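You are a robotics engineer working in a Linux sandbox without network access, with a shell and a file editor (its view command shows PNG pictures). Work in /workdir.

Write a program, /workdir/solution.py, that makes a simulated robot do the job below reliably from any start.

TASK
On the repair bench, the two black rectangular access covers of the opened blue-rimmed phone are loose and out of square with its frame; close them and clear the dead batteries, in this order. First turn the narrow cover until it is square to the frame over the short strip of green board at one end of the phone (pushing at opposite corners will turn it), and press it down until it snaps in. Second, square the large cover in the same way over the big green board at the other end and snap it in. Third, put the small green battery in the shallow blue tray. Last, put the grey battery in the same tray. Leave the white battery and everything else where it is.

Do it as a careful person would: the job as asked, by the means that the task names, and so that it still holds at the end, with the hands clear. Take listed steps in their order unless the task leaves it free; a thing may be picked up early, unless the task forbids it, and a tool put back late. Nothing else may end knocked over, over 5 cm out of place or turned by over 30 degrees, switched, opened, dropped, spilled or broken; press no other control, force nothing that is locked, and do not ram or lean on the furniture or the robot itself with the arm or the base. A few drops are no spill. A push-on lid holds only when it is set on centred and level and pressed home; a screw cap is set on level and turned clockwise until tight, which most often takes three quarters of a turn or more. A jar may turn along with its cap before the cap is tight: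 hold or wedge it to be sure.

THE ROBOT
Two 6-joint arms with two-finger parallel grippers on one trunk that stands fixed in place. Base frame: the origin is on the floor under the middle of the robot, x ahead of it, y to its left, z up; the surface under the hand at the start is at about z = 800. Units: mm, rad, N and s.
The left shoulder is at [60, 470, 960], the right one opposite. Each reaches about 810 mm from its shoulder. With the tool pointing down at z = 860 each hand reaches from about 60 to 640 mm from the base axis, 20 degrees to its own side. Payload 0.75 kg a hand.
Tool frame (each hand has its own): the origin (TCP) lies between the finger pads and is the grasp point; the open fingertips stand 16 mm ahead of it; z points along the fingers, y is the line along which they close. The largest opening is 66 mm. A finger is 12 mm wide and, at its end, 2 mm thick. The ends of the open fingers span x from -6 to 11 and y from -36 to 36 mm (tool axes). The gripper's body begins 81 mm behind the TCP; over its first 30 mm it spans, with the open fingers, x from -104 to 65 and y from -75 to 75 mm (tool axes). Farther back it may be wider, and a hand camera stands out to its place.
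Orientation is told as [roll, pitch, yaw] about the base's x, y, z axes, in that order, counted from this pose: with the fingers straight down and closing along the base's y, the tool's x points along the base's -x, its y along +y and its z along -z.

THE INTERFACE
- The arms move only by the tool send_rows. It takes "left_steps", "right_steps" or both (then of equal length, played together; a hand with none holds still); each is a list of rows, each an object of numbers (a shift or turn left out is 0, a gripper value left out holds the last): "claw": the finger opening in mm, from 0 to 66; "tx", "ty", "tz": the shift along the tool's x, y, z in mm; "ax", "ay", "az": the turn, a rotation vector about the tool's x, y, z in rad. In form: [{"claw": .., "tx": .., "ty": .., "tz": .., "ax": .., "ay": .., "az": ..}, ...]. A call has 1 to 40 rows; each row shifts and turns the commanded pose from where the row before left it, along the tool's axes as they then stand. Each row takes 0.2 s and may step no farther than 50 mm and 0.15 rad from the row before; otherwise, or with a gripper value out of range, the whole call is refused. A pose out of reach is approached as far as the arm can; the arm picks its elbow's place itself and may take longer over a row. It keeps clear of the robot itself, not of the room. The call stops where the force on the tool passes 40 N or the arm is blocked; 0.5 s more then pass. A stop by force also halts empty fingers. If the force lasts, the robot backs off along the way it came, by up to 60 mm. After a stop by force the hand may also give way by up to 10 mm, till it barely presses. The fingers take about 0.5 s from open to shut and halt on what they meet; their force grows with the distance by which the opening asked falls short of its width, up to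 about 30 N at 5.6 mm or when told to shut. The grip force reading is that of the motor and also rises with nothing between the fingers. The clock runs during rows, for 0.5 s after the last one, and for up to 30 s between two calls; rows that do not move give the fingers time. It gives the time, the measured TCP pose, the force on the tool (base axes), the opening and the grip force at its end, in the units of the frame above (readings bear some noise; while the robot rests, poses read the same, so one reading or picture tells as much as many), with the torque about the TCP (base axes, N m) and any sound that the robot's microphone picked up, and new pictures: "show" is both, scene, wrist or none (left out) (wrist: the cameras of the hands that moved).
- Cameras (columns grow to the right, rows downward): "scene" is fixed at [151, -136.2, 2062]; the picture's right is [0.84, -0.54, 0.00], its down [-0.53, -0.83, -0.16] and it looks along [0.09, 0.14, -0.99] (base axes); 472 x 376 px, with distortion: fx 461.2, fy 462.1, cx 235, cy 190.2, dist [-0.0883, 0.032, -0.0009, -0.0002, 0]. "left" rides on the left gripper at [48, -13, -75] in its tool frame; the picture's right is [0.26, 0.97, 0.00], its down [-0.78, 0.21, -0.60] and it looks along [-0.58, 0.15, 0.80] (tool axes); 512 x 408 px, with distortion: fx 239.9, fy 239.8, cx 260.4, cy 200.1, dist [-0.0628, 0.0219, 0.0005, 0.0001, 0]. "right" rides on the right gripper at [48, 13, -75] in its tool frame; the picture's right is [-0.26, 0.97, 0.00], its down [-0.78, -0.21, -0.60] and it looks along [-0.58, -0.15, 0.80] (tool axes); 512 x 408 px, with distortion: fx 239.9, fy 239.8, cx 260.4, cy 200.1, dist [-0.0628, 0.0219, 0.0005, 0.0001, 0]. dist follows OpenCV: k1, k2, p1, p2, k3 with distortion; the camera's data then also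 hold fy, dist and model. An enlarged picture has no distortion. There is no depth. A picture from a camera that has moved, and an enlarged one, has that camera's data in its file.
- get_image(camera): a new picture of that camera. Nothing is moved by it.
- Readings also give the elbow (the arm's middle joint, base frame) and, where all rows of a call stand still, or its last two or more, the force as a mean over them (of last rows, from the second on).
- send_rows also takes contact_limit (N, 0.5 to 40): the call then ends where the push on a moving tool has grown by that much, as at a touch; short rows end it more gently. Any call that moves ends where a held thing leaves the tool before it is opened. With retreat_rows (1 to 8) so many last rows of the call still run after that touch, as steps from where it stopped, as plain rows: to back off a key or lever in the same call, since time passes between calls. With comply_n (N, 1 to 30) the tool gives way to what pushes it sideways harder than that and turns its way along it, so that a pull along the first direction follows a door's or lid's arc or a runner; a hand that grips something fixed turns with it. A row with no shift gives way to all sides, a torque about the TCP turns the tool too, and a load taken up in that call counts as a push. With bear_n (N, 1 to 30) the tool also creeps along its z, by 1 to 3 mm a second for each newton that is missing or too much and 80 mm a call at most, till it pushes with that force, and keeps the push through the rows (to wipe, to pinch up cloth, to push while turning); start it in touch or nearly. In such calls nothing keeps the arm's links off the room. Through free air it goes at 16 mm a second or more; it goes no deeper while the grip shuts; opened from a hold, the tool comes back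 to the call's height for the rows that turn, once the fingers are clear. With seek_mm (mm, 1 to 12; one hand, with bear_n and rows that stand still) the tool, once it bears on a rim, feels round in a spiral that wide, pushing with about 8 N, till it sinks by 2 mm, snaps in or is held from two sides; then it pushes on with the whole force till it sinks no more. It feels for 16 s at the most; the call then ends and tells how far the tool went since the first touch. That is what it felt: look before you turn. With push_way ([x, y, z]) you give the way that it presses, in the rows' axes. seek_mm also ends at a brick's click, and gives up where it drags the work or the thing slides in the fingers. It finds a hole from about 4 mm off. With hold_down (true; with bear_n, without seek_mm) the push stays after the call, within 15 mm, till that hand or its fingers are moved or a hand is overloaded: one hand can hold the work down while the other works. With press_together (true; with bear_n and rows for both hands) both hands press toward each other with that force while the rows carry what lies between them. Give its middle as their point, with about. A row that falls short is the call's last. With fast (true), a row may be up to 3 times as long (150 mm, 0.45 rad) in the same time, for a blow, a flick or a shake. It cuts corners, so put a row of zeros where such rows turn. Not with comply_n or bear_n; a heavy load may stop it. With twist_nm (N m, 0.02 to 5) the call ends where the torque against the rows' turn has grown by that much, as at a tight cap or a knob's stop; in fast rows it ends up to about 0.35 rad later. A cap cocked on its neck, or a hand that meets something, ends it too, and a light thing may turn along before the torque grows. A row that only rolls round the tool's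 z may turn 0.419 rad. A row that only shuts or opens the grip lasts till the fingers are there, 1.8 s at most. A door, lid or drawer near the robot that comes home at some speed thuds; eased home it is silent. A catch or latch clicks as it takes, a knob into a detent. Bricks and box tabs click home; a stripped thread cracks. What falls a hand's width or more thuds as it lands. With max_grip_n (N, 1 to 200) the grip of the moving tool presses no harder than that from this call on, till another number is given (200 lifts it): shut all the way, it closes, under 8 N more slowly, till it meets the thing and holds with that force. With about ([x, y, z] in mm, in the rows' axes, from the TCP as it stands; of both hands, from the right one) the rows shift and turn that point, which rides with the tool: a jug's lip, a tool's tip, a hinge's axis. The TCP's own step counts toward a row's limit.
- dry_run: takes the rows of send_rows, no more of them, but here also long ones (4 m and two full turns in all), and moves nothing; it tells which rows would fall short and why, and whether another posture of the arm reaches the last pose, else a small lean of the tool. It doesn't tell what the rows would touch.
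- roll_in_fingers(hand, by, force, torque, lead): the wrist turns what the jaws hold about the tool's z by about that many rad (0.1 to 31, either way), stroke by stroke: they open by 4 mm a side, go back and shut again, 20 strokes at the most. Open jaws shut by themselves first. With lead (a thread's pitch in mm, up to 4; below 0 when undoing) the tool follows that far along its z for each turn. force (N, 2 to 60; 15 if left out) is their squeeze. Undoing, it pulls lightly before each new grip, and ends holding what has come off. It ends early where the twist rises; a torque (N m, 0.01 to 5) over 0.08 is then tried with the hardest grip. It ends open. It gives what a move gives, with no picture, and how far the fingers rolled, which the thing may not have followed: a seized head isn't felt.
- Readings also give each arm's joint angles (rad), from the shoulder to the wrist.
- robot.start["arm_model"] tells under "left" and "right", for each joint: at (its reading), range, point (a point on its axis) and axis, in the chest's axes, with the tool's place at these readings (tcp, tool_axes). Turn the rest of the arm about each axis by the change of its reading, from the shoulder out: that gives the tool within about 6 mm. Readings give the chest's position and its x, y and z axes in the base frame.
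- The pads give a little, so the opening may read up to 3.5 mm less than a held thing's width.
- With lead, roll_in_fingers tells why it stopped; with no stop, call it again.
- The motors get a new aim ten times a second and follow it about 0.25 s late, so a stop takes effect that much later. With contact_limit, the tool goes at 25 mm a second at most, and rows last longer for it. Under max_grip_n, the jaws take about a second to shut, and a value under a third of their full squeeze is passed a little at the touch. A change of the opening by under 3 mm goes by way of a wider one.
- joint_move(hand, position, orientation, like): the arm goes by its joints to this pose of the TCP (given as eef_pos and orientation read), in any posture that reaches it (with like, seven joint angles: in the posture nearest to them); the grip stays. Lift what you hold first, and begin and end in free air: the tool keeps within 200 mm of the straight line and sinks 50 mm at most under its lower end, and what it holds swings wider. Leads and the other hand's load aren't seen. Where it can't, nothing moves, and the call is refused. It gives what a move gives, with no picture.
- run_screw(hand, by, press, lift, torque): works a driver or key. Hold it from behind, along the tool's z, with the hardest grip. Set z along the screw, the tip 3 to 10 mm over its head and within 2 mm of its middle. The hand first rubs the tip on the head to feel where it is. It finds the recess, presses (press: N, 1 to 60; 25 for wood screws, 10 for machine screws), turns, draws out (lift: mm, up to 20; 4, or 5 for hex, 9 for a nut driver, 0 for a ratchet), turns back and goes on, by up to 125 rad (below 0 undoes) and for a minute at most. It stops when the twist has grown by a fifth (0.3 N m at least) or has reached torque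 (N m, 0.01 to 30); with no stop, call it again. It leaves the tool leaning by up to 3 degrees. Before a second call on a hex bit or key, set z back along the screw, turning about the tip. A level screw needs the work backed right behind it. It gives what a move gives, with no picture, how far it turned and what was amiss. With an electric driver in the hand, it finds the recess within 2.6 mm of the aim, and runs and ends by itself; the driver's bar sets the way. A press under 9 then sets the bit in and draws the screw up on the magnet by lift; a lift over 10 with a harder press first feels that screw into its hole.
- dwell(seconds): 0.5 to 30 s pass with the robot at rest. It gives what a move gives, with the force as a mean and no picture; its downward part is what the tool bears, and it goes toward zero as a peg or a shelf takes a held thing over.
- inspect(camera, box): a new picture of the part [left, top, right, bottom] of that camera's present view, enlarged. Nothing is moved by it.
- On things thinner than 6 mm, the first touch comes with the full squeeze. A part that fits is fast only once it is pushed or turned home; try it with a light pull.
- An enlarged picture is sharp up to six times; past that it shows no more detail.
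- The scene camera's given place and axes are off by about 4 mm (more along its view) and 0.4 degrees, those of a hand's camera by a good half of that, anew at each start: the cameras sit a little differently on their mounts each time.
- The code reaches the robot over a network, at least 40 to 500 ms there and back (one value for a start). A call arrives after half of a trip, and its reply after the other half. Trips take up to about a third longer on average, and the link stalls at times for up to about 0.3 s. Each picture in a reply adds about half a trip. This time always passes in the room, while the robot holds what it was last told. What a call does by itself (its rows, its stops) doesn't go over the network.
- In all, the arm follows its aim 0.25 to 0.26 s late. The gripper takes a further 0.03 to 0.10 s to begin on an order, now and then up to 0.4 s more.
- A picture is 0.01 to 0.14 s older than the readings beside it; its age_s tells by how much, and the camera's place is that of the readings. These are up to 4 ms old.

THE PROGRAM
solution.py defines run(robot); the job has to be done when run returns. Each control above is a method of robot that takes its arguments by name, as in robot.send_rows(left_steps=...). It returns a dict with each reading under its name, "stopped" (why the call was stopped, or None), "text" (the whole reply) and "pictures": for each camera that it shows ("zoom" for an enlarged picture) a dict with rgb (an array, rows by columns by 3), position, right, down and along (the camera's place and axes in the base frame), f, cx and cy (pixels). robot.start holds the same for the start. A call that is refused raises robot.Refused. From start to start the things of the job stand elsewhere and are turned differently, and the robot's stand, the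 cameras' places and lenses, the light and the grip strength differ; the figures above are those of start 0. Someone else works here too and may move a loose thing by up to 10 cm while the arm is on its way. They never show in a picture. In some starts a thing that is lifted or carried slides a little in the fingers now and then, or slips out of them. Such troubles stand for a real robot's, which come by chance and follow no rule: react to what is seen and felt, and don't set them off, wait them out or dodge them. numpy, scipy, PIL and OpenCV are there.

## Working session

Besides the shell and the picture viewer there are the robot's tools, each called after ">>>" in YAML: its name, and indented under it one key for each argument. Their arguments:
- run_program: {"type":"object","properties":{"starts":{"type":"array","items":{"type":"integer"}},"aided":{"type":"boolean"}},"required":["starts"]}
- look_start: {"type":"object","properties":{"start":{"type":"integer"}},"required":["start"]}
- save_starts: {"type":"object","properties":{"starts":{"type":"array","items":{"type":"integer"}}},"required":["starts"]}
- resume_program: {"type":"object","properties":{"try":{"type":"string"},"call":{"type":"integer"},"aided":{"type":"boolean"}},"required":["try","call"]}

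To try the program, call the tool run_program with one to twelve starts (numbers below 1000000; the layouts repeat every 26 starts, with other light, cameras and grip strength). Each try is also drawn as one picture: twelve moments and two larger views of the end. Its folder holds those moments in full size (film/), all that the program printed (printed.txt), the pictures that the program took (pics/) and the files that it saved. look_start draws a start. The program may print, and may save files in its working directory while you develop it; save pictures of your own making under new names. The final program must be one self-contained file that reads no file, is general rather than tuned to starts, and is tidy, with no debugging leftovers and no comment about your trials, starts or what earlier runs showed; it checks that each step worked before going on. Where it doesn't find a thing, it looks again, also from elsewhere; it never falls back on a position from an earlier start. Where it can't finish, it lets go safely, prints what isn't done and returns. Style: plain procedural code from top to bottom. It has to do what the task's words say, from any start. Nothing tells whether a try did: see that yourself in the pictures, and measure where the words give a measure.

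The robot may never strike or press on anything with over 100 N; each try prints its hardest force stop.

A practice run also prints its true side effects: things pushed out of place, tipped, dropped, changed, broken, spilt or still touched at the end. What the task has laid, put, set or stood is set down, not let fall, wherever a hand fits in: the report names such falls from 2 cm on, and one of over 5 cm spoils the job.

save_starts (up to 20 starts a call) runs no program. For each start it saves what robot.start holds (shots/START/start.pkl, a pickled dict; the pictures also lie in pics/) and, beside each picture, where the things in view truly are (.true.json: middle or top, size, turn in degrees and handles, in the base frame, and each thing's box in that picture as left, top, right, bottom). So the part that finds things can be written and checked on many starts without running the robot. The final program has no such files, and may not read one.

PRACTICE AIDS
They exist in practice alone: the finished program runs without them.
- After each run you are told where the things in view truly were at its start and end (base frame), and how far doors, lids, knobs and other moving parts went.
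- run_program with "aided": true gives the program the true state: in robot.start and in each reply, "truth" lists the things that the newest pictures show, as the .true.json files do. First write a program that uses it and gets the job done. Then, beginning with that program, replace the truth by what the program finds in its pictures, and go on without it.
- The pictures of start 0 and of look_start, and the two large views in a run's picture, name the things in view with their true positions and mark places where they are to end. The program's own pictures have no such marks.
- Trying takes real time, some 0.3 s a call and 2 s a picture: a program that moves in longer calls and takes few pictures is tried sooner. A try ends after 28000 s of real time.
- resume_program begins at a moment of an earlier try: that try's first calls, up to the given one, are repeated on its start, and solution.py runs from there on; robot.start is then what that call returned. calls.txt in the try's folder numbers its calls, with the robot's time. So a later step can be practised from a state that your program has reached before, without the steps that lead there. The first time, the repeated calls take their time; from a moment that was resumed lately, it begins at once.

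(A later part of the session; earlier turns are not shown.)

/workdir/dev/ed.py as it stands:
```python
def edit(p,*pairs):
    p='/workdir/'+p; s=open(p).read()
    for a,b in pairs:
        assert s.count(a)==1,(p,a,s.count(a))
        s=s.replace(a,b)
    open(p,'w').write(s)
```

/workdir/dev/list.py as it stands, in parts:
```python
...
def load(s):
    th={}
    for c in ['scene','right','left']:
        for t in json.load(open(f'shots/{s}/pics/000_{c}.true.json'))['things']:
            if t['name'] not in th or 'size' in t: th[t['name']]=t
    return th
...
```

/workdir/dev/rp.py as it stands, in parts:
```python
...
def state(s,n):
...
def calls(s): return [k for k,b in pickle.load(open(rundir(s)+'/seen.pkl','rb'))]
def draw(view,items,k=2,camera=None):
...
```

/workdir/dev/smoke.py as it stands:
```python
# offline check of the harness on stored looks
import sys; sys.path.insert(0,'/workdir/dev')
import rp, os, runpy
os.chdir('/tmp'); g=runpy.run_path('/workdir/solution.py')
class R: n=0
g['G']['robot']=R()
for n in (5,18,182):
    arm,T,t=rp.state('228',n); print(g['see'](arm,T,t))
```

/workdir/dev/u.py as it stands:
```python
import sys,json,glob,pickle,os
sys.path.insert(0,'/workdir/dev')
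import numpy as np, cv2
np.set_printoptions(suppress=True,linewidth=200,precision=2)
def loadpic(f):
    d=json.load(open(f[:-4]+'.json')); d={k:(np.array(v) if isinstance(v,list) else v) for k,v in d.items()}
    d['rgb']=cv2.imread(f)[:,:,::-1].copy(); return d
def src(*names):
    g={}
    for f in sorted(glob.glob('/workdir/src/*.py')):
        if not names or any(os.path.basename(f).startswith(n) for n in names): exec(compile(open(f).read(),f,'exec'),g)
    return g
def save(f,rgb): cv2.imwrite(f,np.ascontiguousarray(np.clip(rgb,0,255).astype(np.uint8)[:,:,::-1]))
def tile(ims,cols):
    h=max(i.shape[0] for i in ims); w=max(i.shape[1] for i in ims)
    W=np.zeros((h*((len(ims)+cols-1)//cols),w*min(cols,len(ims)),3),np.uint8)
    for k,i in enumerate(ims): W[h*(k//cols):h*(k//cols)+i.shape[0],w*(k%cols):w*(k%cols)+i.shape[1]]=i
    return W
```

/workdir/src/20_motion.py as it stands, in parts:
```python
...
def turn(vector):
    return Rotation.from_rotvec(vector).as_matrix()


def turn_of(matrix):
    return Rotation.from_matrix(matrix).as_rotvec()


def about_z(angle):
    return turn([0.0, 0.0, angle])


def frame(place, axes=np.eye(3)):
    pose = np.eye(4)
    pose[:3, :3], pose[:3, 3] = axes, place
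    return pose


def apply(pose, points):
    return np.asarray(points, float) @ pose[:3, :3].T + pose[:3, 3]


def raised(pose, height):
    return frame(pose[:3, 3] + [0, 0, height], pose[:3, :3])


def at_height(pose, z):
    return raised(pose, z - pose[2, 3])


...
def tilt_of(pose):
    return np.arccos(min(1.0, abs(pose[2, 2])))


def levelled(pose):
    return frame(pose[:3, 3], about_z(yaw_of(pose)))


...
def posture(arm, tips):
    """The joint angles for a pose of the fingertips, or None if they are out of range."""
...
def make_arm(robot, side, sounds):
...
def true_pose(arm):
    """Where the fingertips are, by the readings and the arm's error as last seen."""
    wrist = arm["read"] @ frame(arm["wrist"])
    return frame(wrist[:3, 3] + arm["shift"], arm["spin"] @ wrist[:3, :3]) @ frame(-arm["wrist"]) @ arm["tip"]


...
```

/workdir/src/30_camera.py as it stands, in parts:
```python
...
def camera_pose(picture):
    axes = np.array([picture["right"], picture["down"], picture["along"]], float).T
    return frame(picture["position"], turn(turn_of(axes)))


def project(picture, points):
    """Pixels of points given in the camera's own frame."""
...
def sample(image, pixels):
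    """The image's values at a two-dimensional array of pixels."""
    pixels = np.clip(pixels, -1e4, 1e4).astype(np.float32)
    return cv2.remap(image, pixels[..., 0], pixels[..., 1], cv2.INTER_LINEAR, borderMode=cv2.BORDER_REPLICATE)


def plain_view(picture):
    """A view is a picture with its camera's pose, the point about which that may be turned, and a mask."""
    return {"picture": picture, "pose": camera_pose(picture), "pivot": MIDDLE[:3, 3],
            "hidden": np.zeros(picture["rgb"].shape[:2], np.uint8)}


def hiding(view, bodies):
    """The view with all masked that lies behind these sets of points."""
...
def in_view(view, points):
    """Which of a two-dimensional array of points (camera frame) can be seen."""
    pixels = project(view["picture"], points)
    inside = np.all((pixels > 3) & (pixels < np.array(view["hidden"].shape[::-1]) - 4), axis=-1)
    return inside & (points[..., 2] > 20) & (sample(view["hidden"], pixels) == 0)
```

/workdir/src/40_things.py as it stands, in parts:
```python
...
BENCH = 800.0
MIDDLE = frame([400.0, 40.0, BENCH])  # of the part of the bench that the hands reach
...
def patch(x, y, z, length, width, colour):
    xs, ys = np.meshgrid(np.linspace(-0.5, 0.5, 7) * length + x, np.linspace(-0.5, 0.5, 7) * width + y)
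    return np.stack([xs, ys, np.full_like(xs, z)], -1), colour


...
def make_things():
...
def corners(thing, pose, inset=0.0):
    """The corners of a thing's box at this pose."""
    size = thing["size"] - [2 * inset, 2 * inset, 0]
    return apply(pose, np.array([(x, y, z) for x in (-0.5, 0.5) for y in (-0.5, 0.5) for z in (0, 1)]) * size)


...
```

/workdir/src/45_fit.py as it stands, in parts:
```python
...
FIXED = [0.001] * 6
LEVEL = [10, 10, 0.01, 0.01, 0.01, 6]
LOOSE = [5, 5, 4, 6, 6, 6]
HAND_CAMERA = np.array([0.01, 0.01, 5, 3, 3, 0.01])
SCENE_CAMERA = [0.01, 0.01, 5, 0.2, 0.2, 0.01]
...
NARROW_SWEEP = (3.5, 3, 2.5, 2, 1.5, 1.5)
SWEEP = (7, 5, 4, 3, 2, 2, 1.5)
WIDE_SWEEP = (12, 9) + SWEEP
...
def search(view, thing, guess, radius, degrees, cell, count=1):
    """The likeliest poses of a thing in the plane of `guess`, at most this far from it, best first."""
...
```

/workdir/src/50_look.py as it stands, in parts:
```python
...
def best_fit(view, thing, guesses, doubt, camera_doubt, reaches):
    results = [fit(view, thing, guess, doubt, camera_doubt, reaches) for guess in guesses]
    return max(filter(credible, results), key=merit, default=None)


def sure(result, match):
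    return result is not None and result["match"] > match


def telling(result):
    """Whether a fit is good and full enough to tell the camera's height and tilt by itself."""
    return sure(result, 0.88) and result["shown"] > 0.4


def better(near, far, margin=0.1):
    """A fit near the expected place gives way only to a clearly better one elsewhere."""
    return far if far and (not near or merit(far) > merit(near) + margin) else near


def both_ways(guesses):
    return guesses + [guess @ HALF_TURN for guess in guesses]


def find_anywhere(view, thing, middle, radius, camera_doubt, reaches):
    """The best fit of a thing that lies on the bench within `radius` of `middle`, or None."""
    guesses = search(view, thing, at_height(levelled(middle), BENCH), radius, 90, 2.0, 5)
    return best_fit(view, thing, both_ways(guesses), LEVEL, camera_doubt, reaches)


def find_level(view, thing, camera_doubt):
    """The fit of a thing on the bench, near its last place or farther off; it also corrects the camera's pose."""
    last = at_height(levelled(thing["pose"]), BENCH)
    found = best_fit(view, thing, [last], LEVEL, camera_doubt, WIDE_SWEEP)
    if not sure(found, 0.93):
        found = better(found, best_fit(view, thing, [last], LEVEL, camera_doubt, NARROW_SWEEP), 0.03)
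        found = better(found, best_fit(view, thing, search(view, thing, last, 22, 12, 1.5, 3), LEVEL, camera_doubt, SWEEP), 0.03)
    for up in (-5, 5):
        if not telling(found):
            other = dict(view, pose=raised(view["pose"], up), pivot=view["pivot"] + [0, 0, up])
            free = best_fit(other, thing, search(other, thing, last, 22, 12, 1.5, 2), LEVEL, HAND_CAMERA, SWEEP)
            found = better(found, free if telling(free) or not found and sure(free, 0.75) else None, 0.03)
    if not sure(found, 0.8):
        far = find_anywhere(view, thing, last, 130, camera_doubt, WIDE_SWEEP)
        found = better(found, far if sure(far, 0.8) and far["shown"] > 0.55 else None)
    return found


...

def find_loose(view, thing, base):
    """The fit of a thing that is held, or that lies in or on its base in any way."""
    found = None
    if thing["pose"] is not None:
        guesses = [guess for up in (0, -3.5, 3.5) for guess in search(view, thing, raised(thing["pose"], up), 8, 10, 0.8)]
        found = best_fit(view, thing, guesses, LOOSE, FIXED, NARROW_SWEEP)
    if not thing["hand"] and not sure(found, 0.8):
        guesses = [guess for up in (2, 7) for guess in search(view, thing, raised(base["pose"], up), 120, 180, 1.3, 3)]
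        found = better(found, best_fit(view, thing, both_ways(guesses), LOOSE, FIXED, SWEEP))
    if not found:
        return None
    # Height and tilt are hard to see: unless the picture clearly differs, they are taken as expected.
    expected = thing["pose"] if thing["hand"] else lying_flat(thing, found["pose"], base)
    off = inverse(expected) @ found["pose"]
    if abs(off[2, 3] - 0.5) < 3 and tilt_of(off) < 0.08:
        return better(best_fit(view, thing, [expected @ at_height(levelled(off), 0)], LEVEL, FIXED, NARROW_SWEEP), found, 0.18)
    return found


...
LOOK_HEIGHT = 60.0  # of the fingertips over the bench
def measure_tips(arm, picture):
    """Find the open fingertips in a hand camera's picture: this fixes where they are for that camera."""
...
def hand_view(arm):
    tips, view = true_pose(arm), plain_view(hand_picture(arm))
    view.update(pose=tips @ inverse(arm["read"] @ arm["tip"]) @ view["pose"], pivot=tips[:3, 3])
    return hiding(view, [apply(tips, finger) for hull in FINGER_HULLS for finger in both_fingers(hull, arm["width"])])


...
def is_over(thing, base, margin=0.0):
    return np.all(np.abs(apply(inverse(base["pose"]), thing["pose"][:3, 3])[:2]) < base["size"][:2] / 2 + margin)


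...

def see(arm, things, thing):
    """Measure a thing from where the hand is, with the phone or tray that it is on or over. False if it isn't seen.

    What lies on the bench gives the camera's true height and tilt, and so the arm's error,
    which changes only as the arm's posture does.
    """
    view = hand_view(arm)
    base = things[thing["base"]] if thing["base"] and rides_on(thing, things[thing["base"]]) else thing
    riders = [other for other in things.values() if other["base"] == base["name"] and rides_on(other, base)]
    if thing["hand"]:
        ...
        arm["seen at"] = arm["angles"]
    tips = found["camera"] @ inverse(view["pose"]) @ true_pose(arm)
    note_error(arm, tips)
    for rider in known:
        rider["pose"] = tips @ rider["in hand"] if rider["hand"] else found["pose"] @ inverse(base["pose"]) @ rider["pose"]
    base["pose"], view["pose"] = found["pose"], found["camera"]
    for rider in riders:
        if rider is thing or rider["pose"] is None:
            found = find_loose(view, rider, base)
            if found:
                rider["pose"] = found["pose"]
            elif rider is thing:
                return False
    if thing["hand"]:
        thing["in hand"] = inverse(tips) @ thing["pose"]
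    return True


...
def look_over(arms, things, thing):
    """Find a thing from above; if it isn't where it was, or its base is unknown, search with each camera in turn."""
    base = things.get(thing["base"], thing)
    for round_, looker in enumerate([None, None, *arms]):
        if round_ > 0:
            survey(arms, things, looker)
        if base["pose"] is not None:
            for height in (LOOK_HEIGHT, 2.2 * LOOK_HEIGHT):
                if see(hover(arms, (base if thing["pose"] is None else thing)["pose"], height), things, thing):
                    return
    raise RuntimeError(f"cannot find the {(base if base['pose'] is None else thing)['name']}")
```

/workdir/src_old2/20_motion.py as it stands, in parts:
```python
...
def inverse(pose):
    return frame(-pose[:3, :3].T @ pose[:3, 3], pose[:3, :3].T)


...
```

```bash
cd /workdir && cat > dev/off.py <<'EOF'
# offline replay of looks of a run that has no harness log
from u import *
import time,re
G=src(); globals().update(G)
def sh(p): return None if p is None else np.r_[p[:3,3],np.degrees(Rotation.from_matrix(p[:3,:3]).as_euler('xyz'))].round(1)
class Rb:
    def __init__(s,start): s.start=start
    def get_image(s,camera): return {'pictures':{camera:s.pic}}
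    def inspect(s,camera,box): return {'pictures':{'zoom':s.pic}}
def setup(start):
    S=pickle.load(open(f'/workdir/shots/{start}/start.pkl','rb')); rb=Rb(S); A={}
    for side in('left','right'):
        a=make_arm(rb,side,[]); measure_tips(a,S['pictures'][side]); a['mount']=inverse(a['read'])@camera_pose(S['pictures'][side]); A[side]=a
    return rb,A
def at(rb,A,d,name,width=66.0):
    rb.pic=loadpic(f'/workdir/runs/{d}/pics/{name}.png'); side=name.split('_')[1]
    if side=='zoom': return None
    a=A[side]; a['read']=camera_pose(rb.pic)@inverse(a['mount']); a['width']=width
    ang=posture(a,true_pose(a)); a['angles']=a['angles'] if ang is None else ang
    return a
def trace():
    f0=G['fit']
    def fit(view,thing,guess,doubt,cd,reaches):
        r=f0(view,thing,guess,doubt,cd,reaches); LOG.append((thing['name'][:5],round(r['match'],2),round(r['shown'],2),round(r['colour'],2),sh(r['pose']))); return r
    G['fit']=fit
LOG=[]
EOF
cat > dev/t70026.py <<'EOF'
from off import *
trace()
rb,A=setup(70026); d='053_start70026'; T=make_things()
at(rb,A,d,'194_zoom'); v=plain_view(rb.pic)
for k in('phone','tray','green','grey'):
    f=find_anywhere(v,T[k],MIDDLE,380,SCENE_CAMERA,NARROW_SWEEP); T[k]['pose']=f and f['pose']; print(k,f and (round(f['match'],2),sh(f['pose'])))
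keep={k:T[k]['pose'] for k in T}
for n,z in(('197_left',0),('197_left',3),('190_left',3),('192_left',3),('199_left',3)):
    for k in T: T[k]['pose']=keep[k]
    T['grey']['pose']=raised(keep['grey'],z); LOG.clear()
    a=at(rb,A,d,n); t=time.time(); ok=see(a,T,T['grey']); print(n,z,ok,round(time.time()-t,1),sh(T['grey']['pose']))
    for nm in('tray','grey '):
        L=sorted([l for l in LOG if l[0]==nm],key=lambda l:-l[1])[:2]
        for l in L: print('   ',*l)
EOF
python3 dev/t70026.py
```

```text
phone (np.float64(0.96), array([ 364.3, -185.1,  800. ,    0. ,    0. ,  127. ]))
tray (np.float64(0.85), array([477.9,   9.1, 800. ,   0. ,   0. ,  89.3]))
green (np.float64(0.81), array([433. ,   9.5, 800. ,   0. ,  -0. , 178.4]))
grey (np.float64(0.7), array([380.6,  24.7, 800. ,   0. ,  -0. ,  -0.6]))
197_left 0 True 1.4 [373.3  27.9 800.   -0.   -0.   -2.9]
    grey  0.66 1.0 0.05 [373.1  29.2 800.   -0.   -0.   -2.9]
    grey  0.64 1.0 0.07 [373.3  27.9 800.   -0.   -0.   -2.9]
197_left 3 False 1.3 [380.6  24.7 803.    0.   -0.   -0.6]
    tray 0.8 0.53 0.04 [452.7  -3.7 800.    0.   -0.  175.4]
    tray 0.8 0.53 0.04 [452.7  -3.7 800.   -0.    0.   -4.6]
190_left 3 False 3.2 [508.8  11.  803.    0.    0.   -3.3]
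    tray 0.87 0.6 0.16 [587.9 -18.9 800.   -0.   -0.   -3.9]
    tray 0.87 0.6 0.17 [585.8 -19.1 800.    0.   -0.  176.1]
    grey  0.43 1.0 0.5 [728.7  71.3 802.   -6.   -0.4 -92.7]
    grey  0.43 1.0 0.31 [724.5 -40.5 808.8   0.2  -3.7 177.6]
192_left 3 True 3.1 [370.3  24.3 808.   -4.5  -6.1  -3.6]
    tray 0.83 0.54 0.03 [605.9 -26.4 800.    0.    0.   84.1]
    tray 0.83 0.54 0.03 [605.9 -26.4 800.   -0.   -0.  -95.9]
    grey  0.7 0.72 0.07 [370.3  24.3 808.   -4.5  -6.1  -3.6]
    grey  0.7 0.72 0.07 [370.1  24.5 809.1  -3.1  -5.3  -3.5]
199_left 3 True 2.0 [377.1  29.1 810.4  -0.4  -9.   -3.6]
    tray 0.99 0.59 0.04 [473.    8.4 800.   -0.    0.   86.3]
    grey  0.77 1.0 0.09 [377.1  29.1 810.4  -0.4  -9.   -3.6]
    grey  0.77 1.0 0.09 [377.1  29.1 810.8  -0.6  -8.8  -3.6]
```

```bash
cd /workdir && cat dev/rs.py; wc -l dev/h.py; grep -n "^def \|^class " dev/h.py; ls dev/*.py | tr '\n' ' '; grep -l "test drop" dev/*.py
```

```text
# usage: rs.py RUN CALL body.py : build a solution that goes on from the look at CALL of RUN
import sys,pickle,glob,subprocess
d='/workdir/runs/'+sys.argv[1]; n=int(sys.argv[2])
b=[b for k,b in pickle.load(open(d+'/seen.pkl','rb')) if k==n][0]
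code='''
def resumed(robot):
    G['robot']=Spy(robot)
    arm,th,name=pickle.loads(%r); arm['robot']=G['robot']; T=make_things()
    for k in th: T[k].update(th[k])
    return arm,T
'''%b+open(sys.argv[3]).read()
open('/workdir/dev/_rs.py','w').write(code)
subprocess.run(['dev/mk','dev/_rs.py'])
66 dev/h.py
7:def note(*a): print(*a,file=LOG,flush=True)
8:def sh(p): return None if p is None else np.r_[p[:3,3],np.degrees(Rotation.from_matrix(p[:3,:3]).as_euler('xyz'))].round(1)
9:def sht(p): return sh(p@frame([0,0,0],DOWN))
10:class Spy:
20:def spy_on(name,after=None,before=None):
31:def res(r): return '-' if not r else '%.2f/%.2f/%.2f'%(r['match'],r['shown'],r['colour'])
36:def _before_see(arm,things,thing):
38:def _see(r,arm,things,thing):
54:def _arr(r,arm,goal,*a,**k): note('   arrive x%d'%(G['robot'].n-G['n0']),'b',arm['bias'].round(1),(true_pose(arm)[:3,3]-goal[:3,3]).round(1),'z%.1f'%goal[2,3],np.degrees(turn_of(true_pose(arm)[:3,:3]@goal[:3,:3].T)).round(1))
57:def run(robot):
63:def _mv(r,arm,*goals,**k):
dev/_rs.py dev/a1.py dev/a2.py dev/b1.py dev/ba.py dev/ba2.py dev/d1.py dev/drop.py dev/e1.py dev/e2.py dev/e3.py dev/e4.py dev/e5.py dev/e6.py dev/e7.py dev/ed.py dev/f1.py dev/f2.py dev/f3.py dev/f4.py dev/f5.py dev/final_v1.py dev/fl.py dev/h.py dev/k1.py dev/k2.py dev/k3.py dev/lag.py dev/lag2.py dev/lag3.py dev/lag4.py dev/lag5.py dev/lib0.py dev/list.py dev/mont.py dev/mv.py dev/mvt.py dev/none.py dev/o1.py dev/o2.py dev/o3.py dev/off.py dev/p1.py dev/p2.py dev/p3.py dev/p4.py dev/p5.py dev/p6.py dev/p7.py dev/p8.py dev/pr.py dev/r1.py dev/reg.py dev/reg2.py dev/rp.py dev/rs.py dev/seq.py dev/smoke.py dev/sv.py dev/t1.py dev/t2.py dev/t3.py dev/t4.py dev/t5.py dev/t6.py dev/t7.py dev/t70026.py dev/t8.py dev/tl.py dev/tr.py dev/u.py dev/v1.py dev/v2.py dev/v3.py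 dev/v4.py dev/w1.py dev/w10.py dev/w11.py dev/w12.py dev/w2.py dev/w3.py dev/w4.py dev/w5.py dev/w6.py dev/w7.py dev/w8.py dev/w9.py dev/x.py dev/x1.py dev/x2.py dev/x3.py dev/x4.py dev/x5.py dev/x6.py dev/x7.py dev/z1.py dev/drop.py
```

```bash
cd /workdir && cat > dev/t2.py <<'EOF'
from off import *
import rp
rb,A=setup(70026); d='053_start70026'; T=make_things()
tray=frame([472,11,800],about_z(np.radians(-90)))
ims=[]
a=at(rb,A,d,'199_left'); 
for k,p in(('tray',tray),('grey',frame([377,26,807],turn([0,-0.22,0]))),('green',frame([429,12,803.7],about_z(np.pi)))): T[k]['pose']=p
print(see(a,T,T['grey']),sh(T['grey']['pose']),sh(T['tray']['pose']),a['shift'],np.degrees(turn_of(a['spin'])))
keep={k:T[k]['pose'] for k in T}; err=dict(shift=a['shift'],spin=a['spin'])
for n in('190_left','192_left','197_left','199_left'):
    a=at(rb,A,d,n); a.update(err); v=hand_view(a)
    v2=hiding(v,[corners(T[k],keep[k],1.5) for k in('grey','green')])
    r=fit(v2,T['tray'],keep['tray'],LEVEL,HAND_CAMERA*0.3,WIDE_SWEEP); print(n,round(r['match'],2),round(r['shown'],2),sh(r['pose']))
    v['pose']=v2['pose']=r['camera']
    g=fit(v,T['grey'],r['pose']@inverse(keep['tray'])@keep['grey'],LOOSE,FIXED,SWEEP); print('  ',round(g['match'],2),round(g['shown'],2),sh(g['pose']))
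    im=rp.draw(v2,[(T['tray'],r['pose'])],k=1.25); im2=rp.draw(v,[(T['grey'],g['pose'])],k=1.25); base=cv2.resize(v['picture']['rgb'],None,fx=1.25,fy=1.25,interpolation=cv2.INTER_CUBIC)
    m=(im2!=base).any(-1); im[m]=im2[m]; ims.append(im[:340])
save('dev/m.png',tile(ims,2))
EOF
python3 dev/t2.py
```

```text
True [376.6  29.9 811.6  -0.9 -13.6  -3.5] [472.5   9.4 800.   -0.   -0.  -93.7] [-17.07  -9.16   3.31] [ 2.42 -4.51  0.  ]
190_left 1.0 0.6 [472.3  13.4 800.   -0.   -0.  -93.1]
   0.7 0.6 [377.9  32.4 807.8   0.8 -13.1  -3. ]
192_left 0.99 0.61 [470.1  11.3 800.   -0.   -0.  -93.7]
   0.71 0.72 [375.9  32.2 810.9  -1.9 -14.7  -3.4]
197_left 1.0 0.57 [474.7  11.2 800.   -0.   -0.  -93.2]
   0.82 1.0 [378.4  29.7 810.1  -1.1 -13.4  -2.8]
199_left 1.0 0.58 [472.7   9.7 800.   -0.   -0.  -93.7]
   0.78 1.0 [376.6  30.1 812.4  -1.5 -14.3  -3.4]
```

View /workdir/dev/m.png

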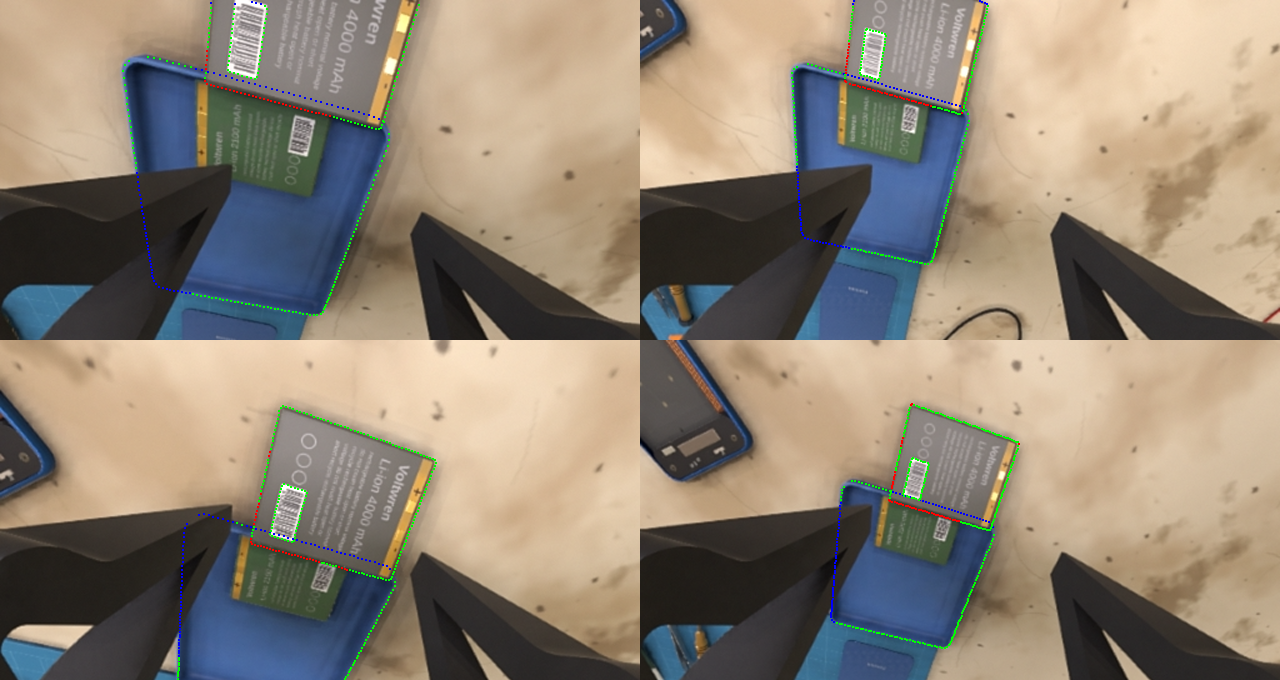

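```bash
cd /workdir && cat dev/drop.py; echo ------; cat dev/reg2.py | head -40; echo -----; cat dev/h.py | sed -n '1,66p' | cut -c1-220
```

```text
# practice only: let things fall on the way, to exercise the recovery
_send=send; _sd=line_up; DR={}
def line_up(arm,things,thing,spot,tol):
    DR[thing['name']]=DR.get(thing['name'],0)+1
    if DR[thing['name']]<=DROPS.get(thing['name'],0): G['drop']=(things,thing)
    return _sd(arm,things,thing,spot,tol)
def send(arm,path,claw=None,**o):
    if G.get('drop'):
        things,thing=G.pop('drop'); rng=np.random.default_rng(int(G['robot'].t*10)); base=things[thing['base']]
        if 'seat' in thing: k=rng.integers(1,len(path)+1)
        else:
            d=np.array([(np.abs(apply(inverse(base['pose']),forward(arm,a)[0][:3,3])[:2])-base['size'][:2]/2).max() for a in path])
            k=np.abs(d-rng.uniform(-25,40)).argmin()+1
        _send(arm,path[:k]+[path[k-1]]*2); _send(arm,[path[k-1]]*2,min(66,arm['width']+6)); _send(arm,[path[k-1]]*3,0)
        raise RuntimeError('test drop')
    return _send(arm,path,claw,**o)
def truth_note(r,arm,things,thing):
    tr={t['name']:t for t in G['robot'].last.get('truth',[])}
    key=[k for k in things if things[k] is thing][0]
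    if KEY[key] in tr and thing['pose'] is not None and (tr[KEY[key]].get('tilt',0)>1 or tilt_of(thing['pose'])>0.03):
        t=tr[KEY[key]]; note('      true',t['centre'],t['yaw'],'tilt',t['tilt'],'| est',apply(thing['pose'],[0,0,thing['size'][2]/2]).round(),round(np.degrees(yaw_of(thing['pose']))),round(np.degrees(tilt_of(thing['pose']))))
spy_on('see',truth_note)
------
# replay all looks of the runs from a number on; save to dev/REG_name.pkl; compare with another
from rp import *
from multiprocessing import Pool
cv2.setNumThreads(1)
g=see.__globals__; Q=[]
for nm in ('find_level','find_loose'):
    def mk(old):
        def new(v,t,*a):
            r=old(v,t,*a); Q.append((t['name'][:5],r and (r['match'],r['shown'],r['colour']))); return r
        return new
    g[nm]=mk(g[nm])
def one(d):
    out={}
    for n in calls(d):
        arm,T,t=state(d,n); Q.clear(); ok=see(arm,T,t); b=T[t['base']] if t['base'] and rides_on(t,T[t['base']]) else None
        rel=None if t['pose'] is None else inverse(b['pose'])@t['pose'] if b else t['pose']
        out[d[9:]+':%d'%n]=(ok,list(Q),rel,true_pose(arm)[2,3],t)
    return {k:v[:4] for k,v in out.items()}
if __name__=='__main__':
    ds=[os.path.basename(d) for d in sorted(glob.glob('runs/*')) if int(os.path.basename(d)[:3])>=int(sys.argv[1]) and os.path.exists(d+'/seen.pkl')]
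    R={}
    for o in Pool(2).map(one,ds,1): R.update(o)
    pickle.dump(R,open(f'dev/REG_{sys.argv[2]}.pkl','wb'))
    f=lambda v:str(v[0])[0]+' '+' '.join(k+(' %.2f/%.2f/%.2f'%r if r else ' -') for k,r in v[1])
    M={}
    for v in R.values():
        for k,r in v[1]: M.setdefault(k,[]).append(r[0] if r else 0)
    print(len(R),'not seen',sum(not v[0] for v in R.values()),{k:round(float(np.mean(v)),3) for k,v in M.items()})
    if len(sys.argv)>3:
        O=pickle.load(open(f'dev/REG_{sys.argv[3]}.pkl','rb'))
        for k,v in R.items():
            if k not in O: continue
            o=O[k]; d=0 if v[2] is None or o[2] is None else np.abs((v[2]-o[2])[:3,3]).max()
            if o[0]!=v[0] or v[0] and (d>float(os.environ.get('D',0.6)) or abs(v[3]-o[3])>1.2): print(k,f(o),'=>',f(v),'d %.1f dz %.1f'%(d,v[3]-o[3]))
-----

# ---- dev harness
import pickle,time
np.set_printoptions(suppress=True,linewidth=200,precision=2)
KEY={'phone':'blue opened phone','narrow':'speaker cover','large':'board cover','green':'old green battery','grey':'worn grey battery','tray':'shallow blue tray'}
LOG=open('log.txt','w'); REC=[]; SEEN=[]; G={}
def note(*a): print(*a,file=LOG,flush=True)
def sh(p): return None if p is None else np.r_[p[:3,3],np.degrees(Rotation.from_matrix(p[:3,:3]).as_euler('xyz'))].round(1)
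def sht(p): return sh(p@frame([0,0,0],DOWN))
class Spy:
    def __init__(s,r): s.r=r; s.start=r.start; s.Refused=r.Refused; s.last=r.start; s.n=0; s.t=0
    def __getattr__(s,n):
        def f(**k):
            rep=getattr(s.r,n)(**k); s.last=rep; s.n+=1; s.t=rep.get('time_s',s.t)
            REC.append((n,k,{a:b for a,b in rep.items() if a!='pictures'}))
            if rep.get('stopped'): note('   STOP',s.n,rep['stopped'])
            if rep.get('heard'): note('   HEARD',s.n,rep['heard'])
            return rep
        return f
def spy_on(name,after=None,before=None):
    old=globals()[name]
    def new(*a,**k):
        if before: before(*a,**k)
        try: r=old(*a,**k)
        except RuntimeError as e:
            if name in ('close_cover','put_in_tray'): note('!! SETBACK',G['robot'].n,e)
            raise
        if after: after(r,*a,**k)
        return r
    new.__name__=name; globals()[name]=new
def res(r): return '-' if not r else '%.2f/%.2f/%.2f'%(r['match'],r['shown'],r['colour'])
Q=[]
spy_on('find_level',lambda r,v,t,*a:Q.append(t['name'][:5]+' '+res(r)))
spy_on('find_loose',lambda r,v,t,b:Q.append(t['name'][:5]+' '+res(r)))
spy_on('find_anywhere',lambda r,v,t,*a:Q.append('(any '+t['name'][:5]+' '+res(r)+')'))
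def _before_see(arm,things,thing):
    G['pre']=pickle.dumps(({k:v for k,v in arm.items() if k!='robot'},{k:{a:b for a,b in t.items() if a in('pose','hand','in hand')} for k,t in things.items()},thing['name']))
def _see(r,arm,things,thing):
    SEEN.append((G['robot'].n,G['pre']))
    b=things[thing['base']] if thing['base'] else None
    rel=sh(thing['pose'])
    if b and thing['pose'] is not None and rides_on(thing,b): rel='rel %s base %s'%(sh(inverse(b['pose']@thing.get('seat',np.eye(4)))@thing['pose']),sh(b['pose'])[[0,1,5]])
    note(' ',G['robot'].n,arm['side'][0],'H' if thing['hand'] else '', 'z%.1f'%true_pose(arm)[2,3],' '.join(Q),rel,'err',np.r_[(true_pose(arm)-arm['read']@arm['tip'])[2,3],np.degrees(turn_of(arm['spin']))[:2]].round(1),'
spy_on('see',_see,_before_see)
spy_on('survey',lambda r,arms,things,arm=None:(note('survey',G['robot'].n,' '.join(Q),[sh(t['pose'])[[0,1,5]] for t in things.values() if t['pose'] is not None]),Q.clear()))
spy_on('easiest_carry',lambda r,*a:note('plan',r[0]['side'],sht(r[1])[3:],sh(r[2])[[1,5]],r[3].round()))
spy_on('measure_tips',lambda r,arm,p:note('tips',arm['side'],sh(arm['tip'])[:3]))
for _n in ('close_cover','put_in_tray'): spy_on(_n,None,lambda arms,things,t:note('==',t['name'],G['robot'].n,'t',G['robot'].t))
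spy_on('slide',None,lambda arms,things,t,s:note('slide',t['name'],s))
spy_on('push_home',None,lambda *a:note('   push home',G['robot'].n))
spy_on('recover_command',None,lambda *a:note('   recover',G['robot'].n))
spy_on('press',None,lambda arm,g,f:note('   press',f,G['robot'].n))
spy_on('check_hold',None,lambda arm,t,w:abs(arm['width']+1-w)>1.5 and note('   width',arm['width'],w))
def _arr(r,arm,goal,*a,**k): note('   arrive x%d'%(G['robot'].n-G['n0']),'b',arm['bias'].round(1),(true_pose(arm)[:3,3]-goal[:3,3]).round(1),'z%.1f'%goal[2,3],np.degrees(turn_of(true_pose(arm)[:3,:3]@goal[:3,:3].T)).roun
spy_on('arrive',_arr,lambda *a,**k:G.update(n0=G['robot'].n))
_run=run
def run(robot):
    G['robot']=Spy(robot); t=time.process_time()
    try: _run(G['robot'])
    finally:
        note('moves',np.mean(MV or [[0]],0).round(1),np.std(MV or [[0]],0).round(1)); note('END calls',G['robot'].n,'t',G['robot'].t,'cpu',round(time.process_time()-t)); pickle.dump(REC,open('rec.pkl','wb')); pickle.dump
MV=[]
def _mv(r,arm,*goals,**k):
    d=true_pose(arm)[:3,3]-goals[-1][:3,3]; MV.append(d)
    if np.abs(d).max()>5: note('   move off',G['robot'].n,d.round(1),'z%.0f'%goals[-1][2,3])
spy_on('move',_mv)
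```

```bash
cd /workdir && cat > dev/c1.py <<'EOF'
from rp import *
R=[]
for d in sorted(glob.glob('runs/*')):
    b=os.path.basename(d)
    if int(b[:3])<40 or not os.path.exists(d+'/seen.pkl'): continue
    n=calls(b)[-1]; arm,T,t=state(b,n)
    if t['name']!='grey battery' or not see(arm,T,t): continue
    v=hand_view(arm); im=cv2.GaussianBlur(v['picture']['rgb'].astype(np.float32),(0,0),0.7); row=[]
    for k in('grey','green'):
        pts=apply(inverse(v['pose'])@T[k]['pose'],patch(0,0,4.6,0.9*T[k]['size'][0],0.8*T[k]['size'][1],None)[0]); ok=in_view(v,pts)
        c=sample(im,project(v['picture'],pts))[ok]
        if len(c)<10: break
        g=np.log((c[:,1]+8)/(np.maximum(c[:,0],c[:,2])+8)); h=np.log((c[:,1]+8)**2/(c[:,0]+8)/(c[:,2]+8))/2
        row+=[*np.percentile(g,[20,50,90]),*np.percentile(h,[20,50,90]),np.median(c[:,2])]
    else: R.append(row)
R=np.array(R); print(len(R)); print(np.percentile(R,[0,5,50,95,100],axis=0))
EOF
python3 dev/c1.py; (time python3 dev/reg2.py 32 base8) 2>&1 | tail -5
```

```text
44
[[ -0.11  -0.08  -0.07  -0.02  -0.01   0.02  53.87  -0.18   0.02   0.08   0.07   0.09   0.12  51.66]
 [ -0.09  -0.08  -0.06  -0.01   0.     0.03  60.47  -0.06   0.07   0.11   0.08   0.11   0.15  52.68]
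 [ -0.02  -0.01   0.     0.01   0.03   0.06  88.83   0.08   0.19   0.25   0.18   0.24   0.28  78.02]
 [  0.01   0.03   0.04   0.04   0.05   0.09 119.94   0.19   0.25   0.31   0.24   0.3    0.33 145.95]
 [  0.04   0.1    0.12   0.09   0.13   0.15 128.73   0.2    0.28   0.35   0.29   0.33   0.37 159.85]]
Still running in the background as job /tmp/bash_jobs.1000/207a3322684d (pid 11594).
```

```bash
cd /workdir && tail -5 /tmp/bash_jobs.1000/207a3322684d/stdout; nproc; cat > dev/c2.py <<'EOF'
# believed tray put at a wrong place in view: does the finder give the true tray, nothing, or a false one?
from rp import *
from multiprocessing import Pool
cv2.setNumThreads(1)
def one(b):
    out=[]; rng=np.random.default_rng(int(b.split('start')[1]))
    for n in calls(b):
        arm,T,t=state(b,n)
        if t['name']!='tray': continue
        true=T['tray']['pose']
        if not see(arm,T,t): continue
        true=T['tray']['pose']; v=hand_view(arm)
        for _ in range(2):
            a=rng.uniform(-1.2,1.2); T['tray']['pose']=frame(rng.uniform(60,100)*about_z(a)[:,0])@true
            r=find_level(v,T['tray'],HAND_CAMERA*0.3)
            kind='none' if not r else 'true' if np.linalg.norm((r['pose']-true)[:2,3])<10 else 'FALSE'
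            out.append((kind,b,n,r and (round(r['match'],2),round(r['shown'],2),round(r['colour'],2))))
        break
    return out
ds=[os.path.basename(d) for d in sorted(glob.glob('runs/*')) if int(os.path.basename(d)[:3])>=40 and os.path.exists(d+'/seen.pkl')]
R=[x for o in Pool(2).map(one,ds,1) for x in o]
from collections import Counter
print(Counter(r[0] for r in R)); print([(r[1][9:],r[2],tuple(map(float,r[3]))) for r in R if r[0]=='FALSE'])
print(np.percentile([r[3] for r in R if r[0]=='true'],[0,5,50,95,100],axis=0))
EOF
time python3 dev/c2.py
```

```text
2562 not seen 31 {'phone': 0.969, 'narro': 0.99, 'large': 0.916, 'green': 0.959, 'tray': 0.947, 'grey ': 0.913}

real	11m48.939s
user	22m26.918s
sys	0m9.737s
2
Counter({'true': 86, 'none': 6})
[]
[[0.91 0.55 0.  ]
 [0.94 0.61 0.02]
 [0.99 0.73 0.04]
 [1.   0.87 0.08]
 [1.   0.97 0.09]]
real	1m27.967s
user	2m49.362s
sys	0m1.802s
```

```bash
cd /workdir && rm -rf src_old8 && cp -r src src_old8 && python3 - <<'EOF'
import sys
sys.path.insert(0,'dev')
from ed import edit
edit('src/50_look.py',
("""        found = better(found, far if sure(far, 0.8) and far["shown"] > 0.55 else None)
""","""        found = better(found, far if sure(far, 0.8 if thing["base"] else 0.88) and far["shown"] > 0.55 else None)
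"""),
('''def find_loose(view, thing, base):
''','''def find_leaning(view, thing, near):
    """The fit of a thing that leans on something, in any direction, close to the pose `near`."""
    level = at_height(levelled(near), BENCH + 7)
    leanings = [level @ frame([0, 0, 0], turn(0.2 * about_z(way)[:, 0])) for way in np.arange(8) * np.pi / 4]
    guesses = [guess for pose in [near, *leanings] for guess in search(view, thing, pose, 20, 15, 1.0)]
    found = best_fit(view, thing, guesses, LOOSE, FIXED, SWEEP)
    return found if sure(found, 0.72) and tilt_of(found["pose"]) > 0.08 else None


def find_loose(view, thing, base):
'''),
("""        found = better(found, best_fit(view, thing, both_ways(guesses), LOOSE, FIXED, SWEEP))
""","""        found = better(found, best_fit(view, thing, both_ways(guesses), LOOSE, FIXED, SWEEP))
    if not thing["hand"] and not sure(found, 0.8) and (found or thing)["pose"] is not None:
        found = better(found, find_leaning(view, thing, (found or thing)["pose"]))
"""),
('''def see(arm, things, thing):
''','''def apart(view, things, thing):
    """The view for finding a thing: a battery's outline can't be told against another one in the tray."""
    others = [other for other in things.values() if other is not thing and other["base"] == thing["base"] == "tray"]
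    return hiding(view, [corners(other, other["pose"], 2.0) for other in others
                         if other["pose"] is not None and is_over(other, things["tray"])])


def see(arm, things, thing):
'''),
("""    if not found:
        return False
    if telling(found):
""","""    if thing["base"] and not thing["hand"] and thing["pose"] is not None and not sure(found, 0.85 * (base is thing)):
        leaning = find_leaning(apart(view, things, thing), thing, thing["pose"])
        if better(found, leaning) is not found:
            thing["pose"] = leaning["pose"]
            return True
    if not found:
        return False
    if telling(found):
"""),
("            found = find_loose(view, rider, base)\n","            found = find_loose(apart(view, things, rider), rider, base)\n"),
("for height in (LOOK_HEIGHT, 2.2 * LOOK_HEIGHT):","for height in (LOOK_HEIGHT, 130.0, 200.0):"),
)
EOF
cat > dev/t70026.py <<'EOF'
from off import *
trace()
rb,A=setup(70026); d='053_start70026'; T=make_things()
a=at(rb,A,d,'199_left')
for k,p in(('tray',frame([472,11,800],about_z(np.radians(-90)))),('grey',frame([377,26,807],turn([0,-0.22,0]))),('green',frame([429,12,803.7],about_z(np.pi)))): T[k]['pose']=p
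see(a,T,T['grey']); good={k:T[k]['pose'] for k in T}; err=dict(shift=a['shift'],spin=a['spin']); print(sh(good['grey']))
for n,off,z in(('197_left',(3,-4),0),('199_left',(3,-4),0),('190_left',(30,-15),3),('192_left',(30,-15),3),('190_left',(60,-25),3),('192_left',(60,-25),3),('197_left',(-15,10),0)):
    for k in T: T[k]['pose']=good[k]
    T['grey']['pose']=frame([*off,0])@at_height(levelled(good['grey']),800+z); LOG.clear()
    a=at(rb,A,d,n); a.update(err); a['seen at']=a['angles']+0.2; t=time.time(); ok=see(a,T,T['grey'])
    print(n,off,z,ok,round(time.time()-t,1),'s',sh(T['grey']['pose']),max(l[1] for l in LOG if l[0]=='grey '))
EOF
python3 dev/t70026.py; tail -32 runs/052_start70015/calls.txt | cut -c1-170 | awk '{printf "%s | ",$0} END {print ""}'; ls runs/052_start70015/pics | grep png | tail -9 | tr '\n' ' '
```

```text
[376.6  29.9 811.9  -1.1 -13.6  -3.4]
197_left (3, -4) 0 True 2.6 s [378.6  29.8 810.4  -1.2 -13.2  -2.8] 0.94
199_left (3, -4) 0 True 2.3 s [376.6  29.8 811.8  -1.  -13.2  -3.5] 0.92
190_left (30, -15) 3 True 2.4 s [377.6  32.4 808.5   0.5 -10.   -3. ] 0.95
192_left (30, -15) 3 True 2.0 s [375.4  31.9 810.7  -1.9  -5.8  -4.2] 0.85
190_left (60, -25) 3 False 3.3 s [443.6   7.9 803.    0.    0.   -2.6] 0.61
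192_left (60, -25) 3 True 3.4 s [379.5  31.8 809.1  -0.3  -5.7  -4.1] 0.73
197_left (-15, 10) 0 True 2.5 s [378.6  29.8 810.7  -1.7 -12.7  -2.8] 0.94
98 207.5 s send_rows | 99 207.6 s get_image | 100 209.3 s send_rows | 101 211.0 s send_rows | 102 212.4 s send_rows | 103 213.5 s send_rows | 104 213.6 s get_image | 105 221.8 s send_rows | 106 222.0 s get_image | 107 227.8 s send_rows | 108 227.9 s get_image | 109 236.4 s send_rows | 110 236.5 s get_image | 111 238.5 s send_rows | 112 238.7 s get_image | 113 240.4 s send_rows | 114 242.9 s send_rows | 115 245.3 s send_rows | 116 246.8 s send_rows | 117 248.4 s send_rows | 118 249.3 s send_rows | 119 258.1 s send_rows | 120 259.5 s send_rows | 121 260.9 s send_rows | 122 262.6 s send_rows | 123 264.0 s send_rows | 124 265.1 s send_rows | 125 267.6 s send_rows | 126 270.1 s send_rows | 127 275.6 s send_rows | 128 275.7 s get_image | 129 279.0 s send_rows | 
121_left.png 123_left.png 125_left.png 131_left.png 133_left.png 136_left.png 138_left.png 140_left.png 159_left.png 
```

```bash
cd /workdir && dev/mk dev/none.py && python3 dev/smoke.py
```

```text
True
True
True
```

>>> run_program:
  starts: [70015,70026]

```text
start 70015: the program ran to its end; ended at 376 s after 182 calls; force stops 2, the hardest at 40 N; side effects: none; picture: runs/055_start70015/film.png
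truly, at the start (base frame, mm): blue opened phone middle [474.0, -135.0, 804.0], turned -77.0 degrees; old green battery middle [381.0, -8.0, 802.0], turned 21.0 degrees; shallow blue tray middle [519.0, 39.0, 806.0], turned 4.0 degrees; worn grey battery middle [492.0, 205.0, 802.0], turned 91.0 degrees; speaker cover middle [426.0, -146.0, 806.0], turned -112.0 degrees; board cover middle [530.0, -139.0, 809.0], turned -12.0 degrees; long tweezers middle [689.0, -153.0, 807.0], turned -88.0 degrees; new white battery middle [650.0, -270.0, 806.0], turned -90.0 degrees; brass precision screwdriver middle [685.0, -129.0, 809.0], turned -94.0 degrees; blue back cover middle [695.0, 50.0, 805.0], turned -93.0 degrees; full glue tube middle [698.0, -205.0, 812.0], turned -90.0 degrees; work board middle [715.0, -100.0, 802.0], turned -90.0 degrees; board brush middle [670.0, 305.0, 807.0], turned -90.0 degrees
truly, at the end (base frame, mm): blue opened phone middle [473.0, -136.0, 804.0], turned -77.0 degrees; old green battery middle [511.0, 81.0, 806.0], turned -86.0 degrees; shallow blue tray middle [511.0, 45.0, 806.0], turned 4.0 degrees; worn grey battery middle [508.0, 21.0, 806.0], turned 3.0 degrees; red probe lead middle [548.0, 559.0, 802.0]; black probe lead middle [576.0, 560.0, 802.0]; speaker cover middle [409.0, -151.0, 805.0], turned -77.0 degrees; new white battery middle [650.0, -270.0, 806.0], turned -90.0 degrees; board cover middle [519.0, -125.0, 805.0], turned -77.0 degrees; silver phone middle [690.0, -455.0, 804.0], turned -87.0 degrees; replacement display middle [690.0, -365.0, 801.0], turned -90.0 degrees; board brush middle [670.0, 305.0, 807.0], turned -90.0 degrees
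truly, parts that move: tool drawer slides from 0 (shut) to 340 (open) mm: 0 at the start, 0 to 0 on the way, 0 at the end
Setback: the left hand stopped in row 4 (left hand): the force on the tool passed its limit at 40 N (the readings are from after the stop).
Setback: the left hand stopped in row 1 (left hand): the force on the tool passed its limit at 40 N (the readings are from after the stop).
All done.

start 70026: the program ran to its end; ended at 275 s after 137 calls; force stops 0; side effects: none; picture: runs/055_start70026/film.png
truly, at the start (base frame, mm): blue opened phone middle [362.0, -185.0, 804.0], turned 127.0 degrees; old green battery middle [336.0, -41.0, 802.0], turned 117.0 degrees; shallow blue tray middle [470.0, 10.0, 806.0], turned -90.0 degrees; worn grey battery middle [305.0, 64.0, 802.0], turned -2.0 degrees; board cover middle [309.0, -204.0, 809.0], turned -167.0 degrees; speaker cover middle [401.0, -155.0, 806.0], turned 92.0 degrees; new white battery middle [600.0, -320.0, 806.0], turned -90.0 degrees; long tweezers middle [639.0, -203.0, 807.0], turned -88.0 degrees; full glue tube middle [648.0, -255.0, 812.0], turned -90.0 degrees; board brush middle [620.0, 255.0, 807.0], turned -90.0 degrees; brass precision screwdriver middle [635.0, -179.0, 809.0], turned -94.0 degrees; blue back cover middle [645.0, 0.0, 805.0], turned -93.0 degrees; work board middle [665.0, -150.0, 802.0], turned -90.0 degrees; replacement display middle [640.0, -415.0, 801.0], turned -90.0 degrees; iron cord middle [707.0, 153.0, 807.0]; tool drawer middle [437.0, 411.0, 669.0], slid to 0.0 (shut 0.0, open 340.0)
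truly, at the end (base frame, mm): blue opened phone middle [361.0, -186.0, 804.0], turned 127.0 degrees; old green battery middle [395.0, 60.0, 806.0], turned -180.0 degrees; shallow blue tray middle [433.0, 61.0, 806.0], turned -90.0 degrees; worn grey battery middle [454.0, 59.0, 806.0], turned 0.0 degrees; red probe lead middle [498.0, 509.0, 802.0]; black probe lead middle [526.0, 510.0, 802.0]; board cover middle [323.0, -214.0, 805.0], turned 127.0 degrees; new white battery middle [600.0, -320.0, 806.0], turned -90.0 degrees; speaker cover middle [414.0, -146.0, 805.0], turned 126.0 degrees; tool drawer middle [437.0, 411.0, 669.0], slid to 0.0 (shut 0.0, open 340.0); replacement display middle [640.0, -415.0, 801.0], turned -90.0 degrees; silver phone middle [640.0, -505.0, 804.0], turned -87.0 degrees; board brush middle [620.0, 255.0, 807.0], turned -90.0 degrees; full glue tube middle [648.0, -255.0, 812.0], turned -90.0 degrees; long tweezers middle [639.0, -203.0, 807.0], turned -88.0 degrees; multimeter dial middle [702.0, 550.0, 835.0], turned to 0.0 degrees (shut 0.0, open 60.0)
truly, parts that move: tool drawer slides from 0 (shut) to 340 (open) mm: 0 at the start, 0 to 0 on the way, 0 at the end; multimeter dial turns from 0 (shut) to 60 (open) degrees: 0 at the start, 0 to 0 on the way, 0 at the end
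Setback: the left hand stopped in row 8 (left hand): the held thing left the tool.
All done.
```

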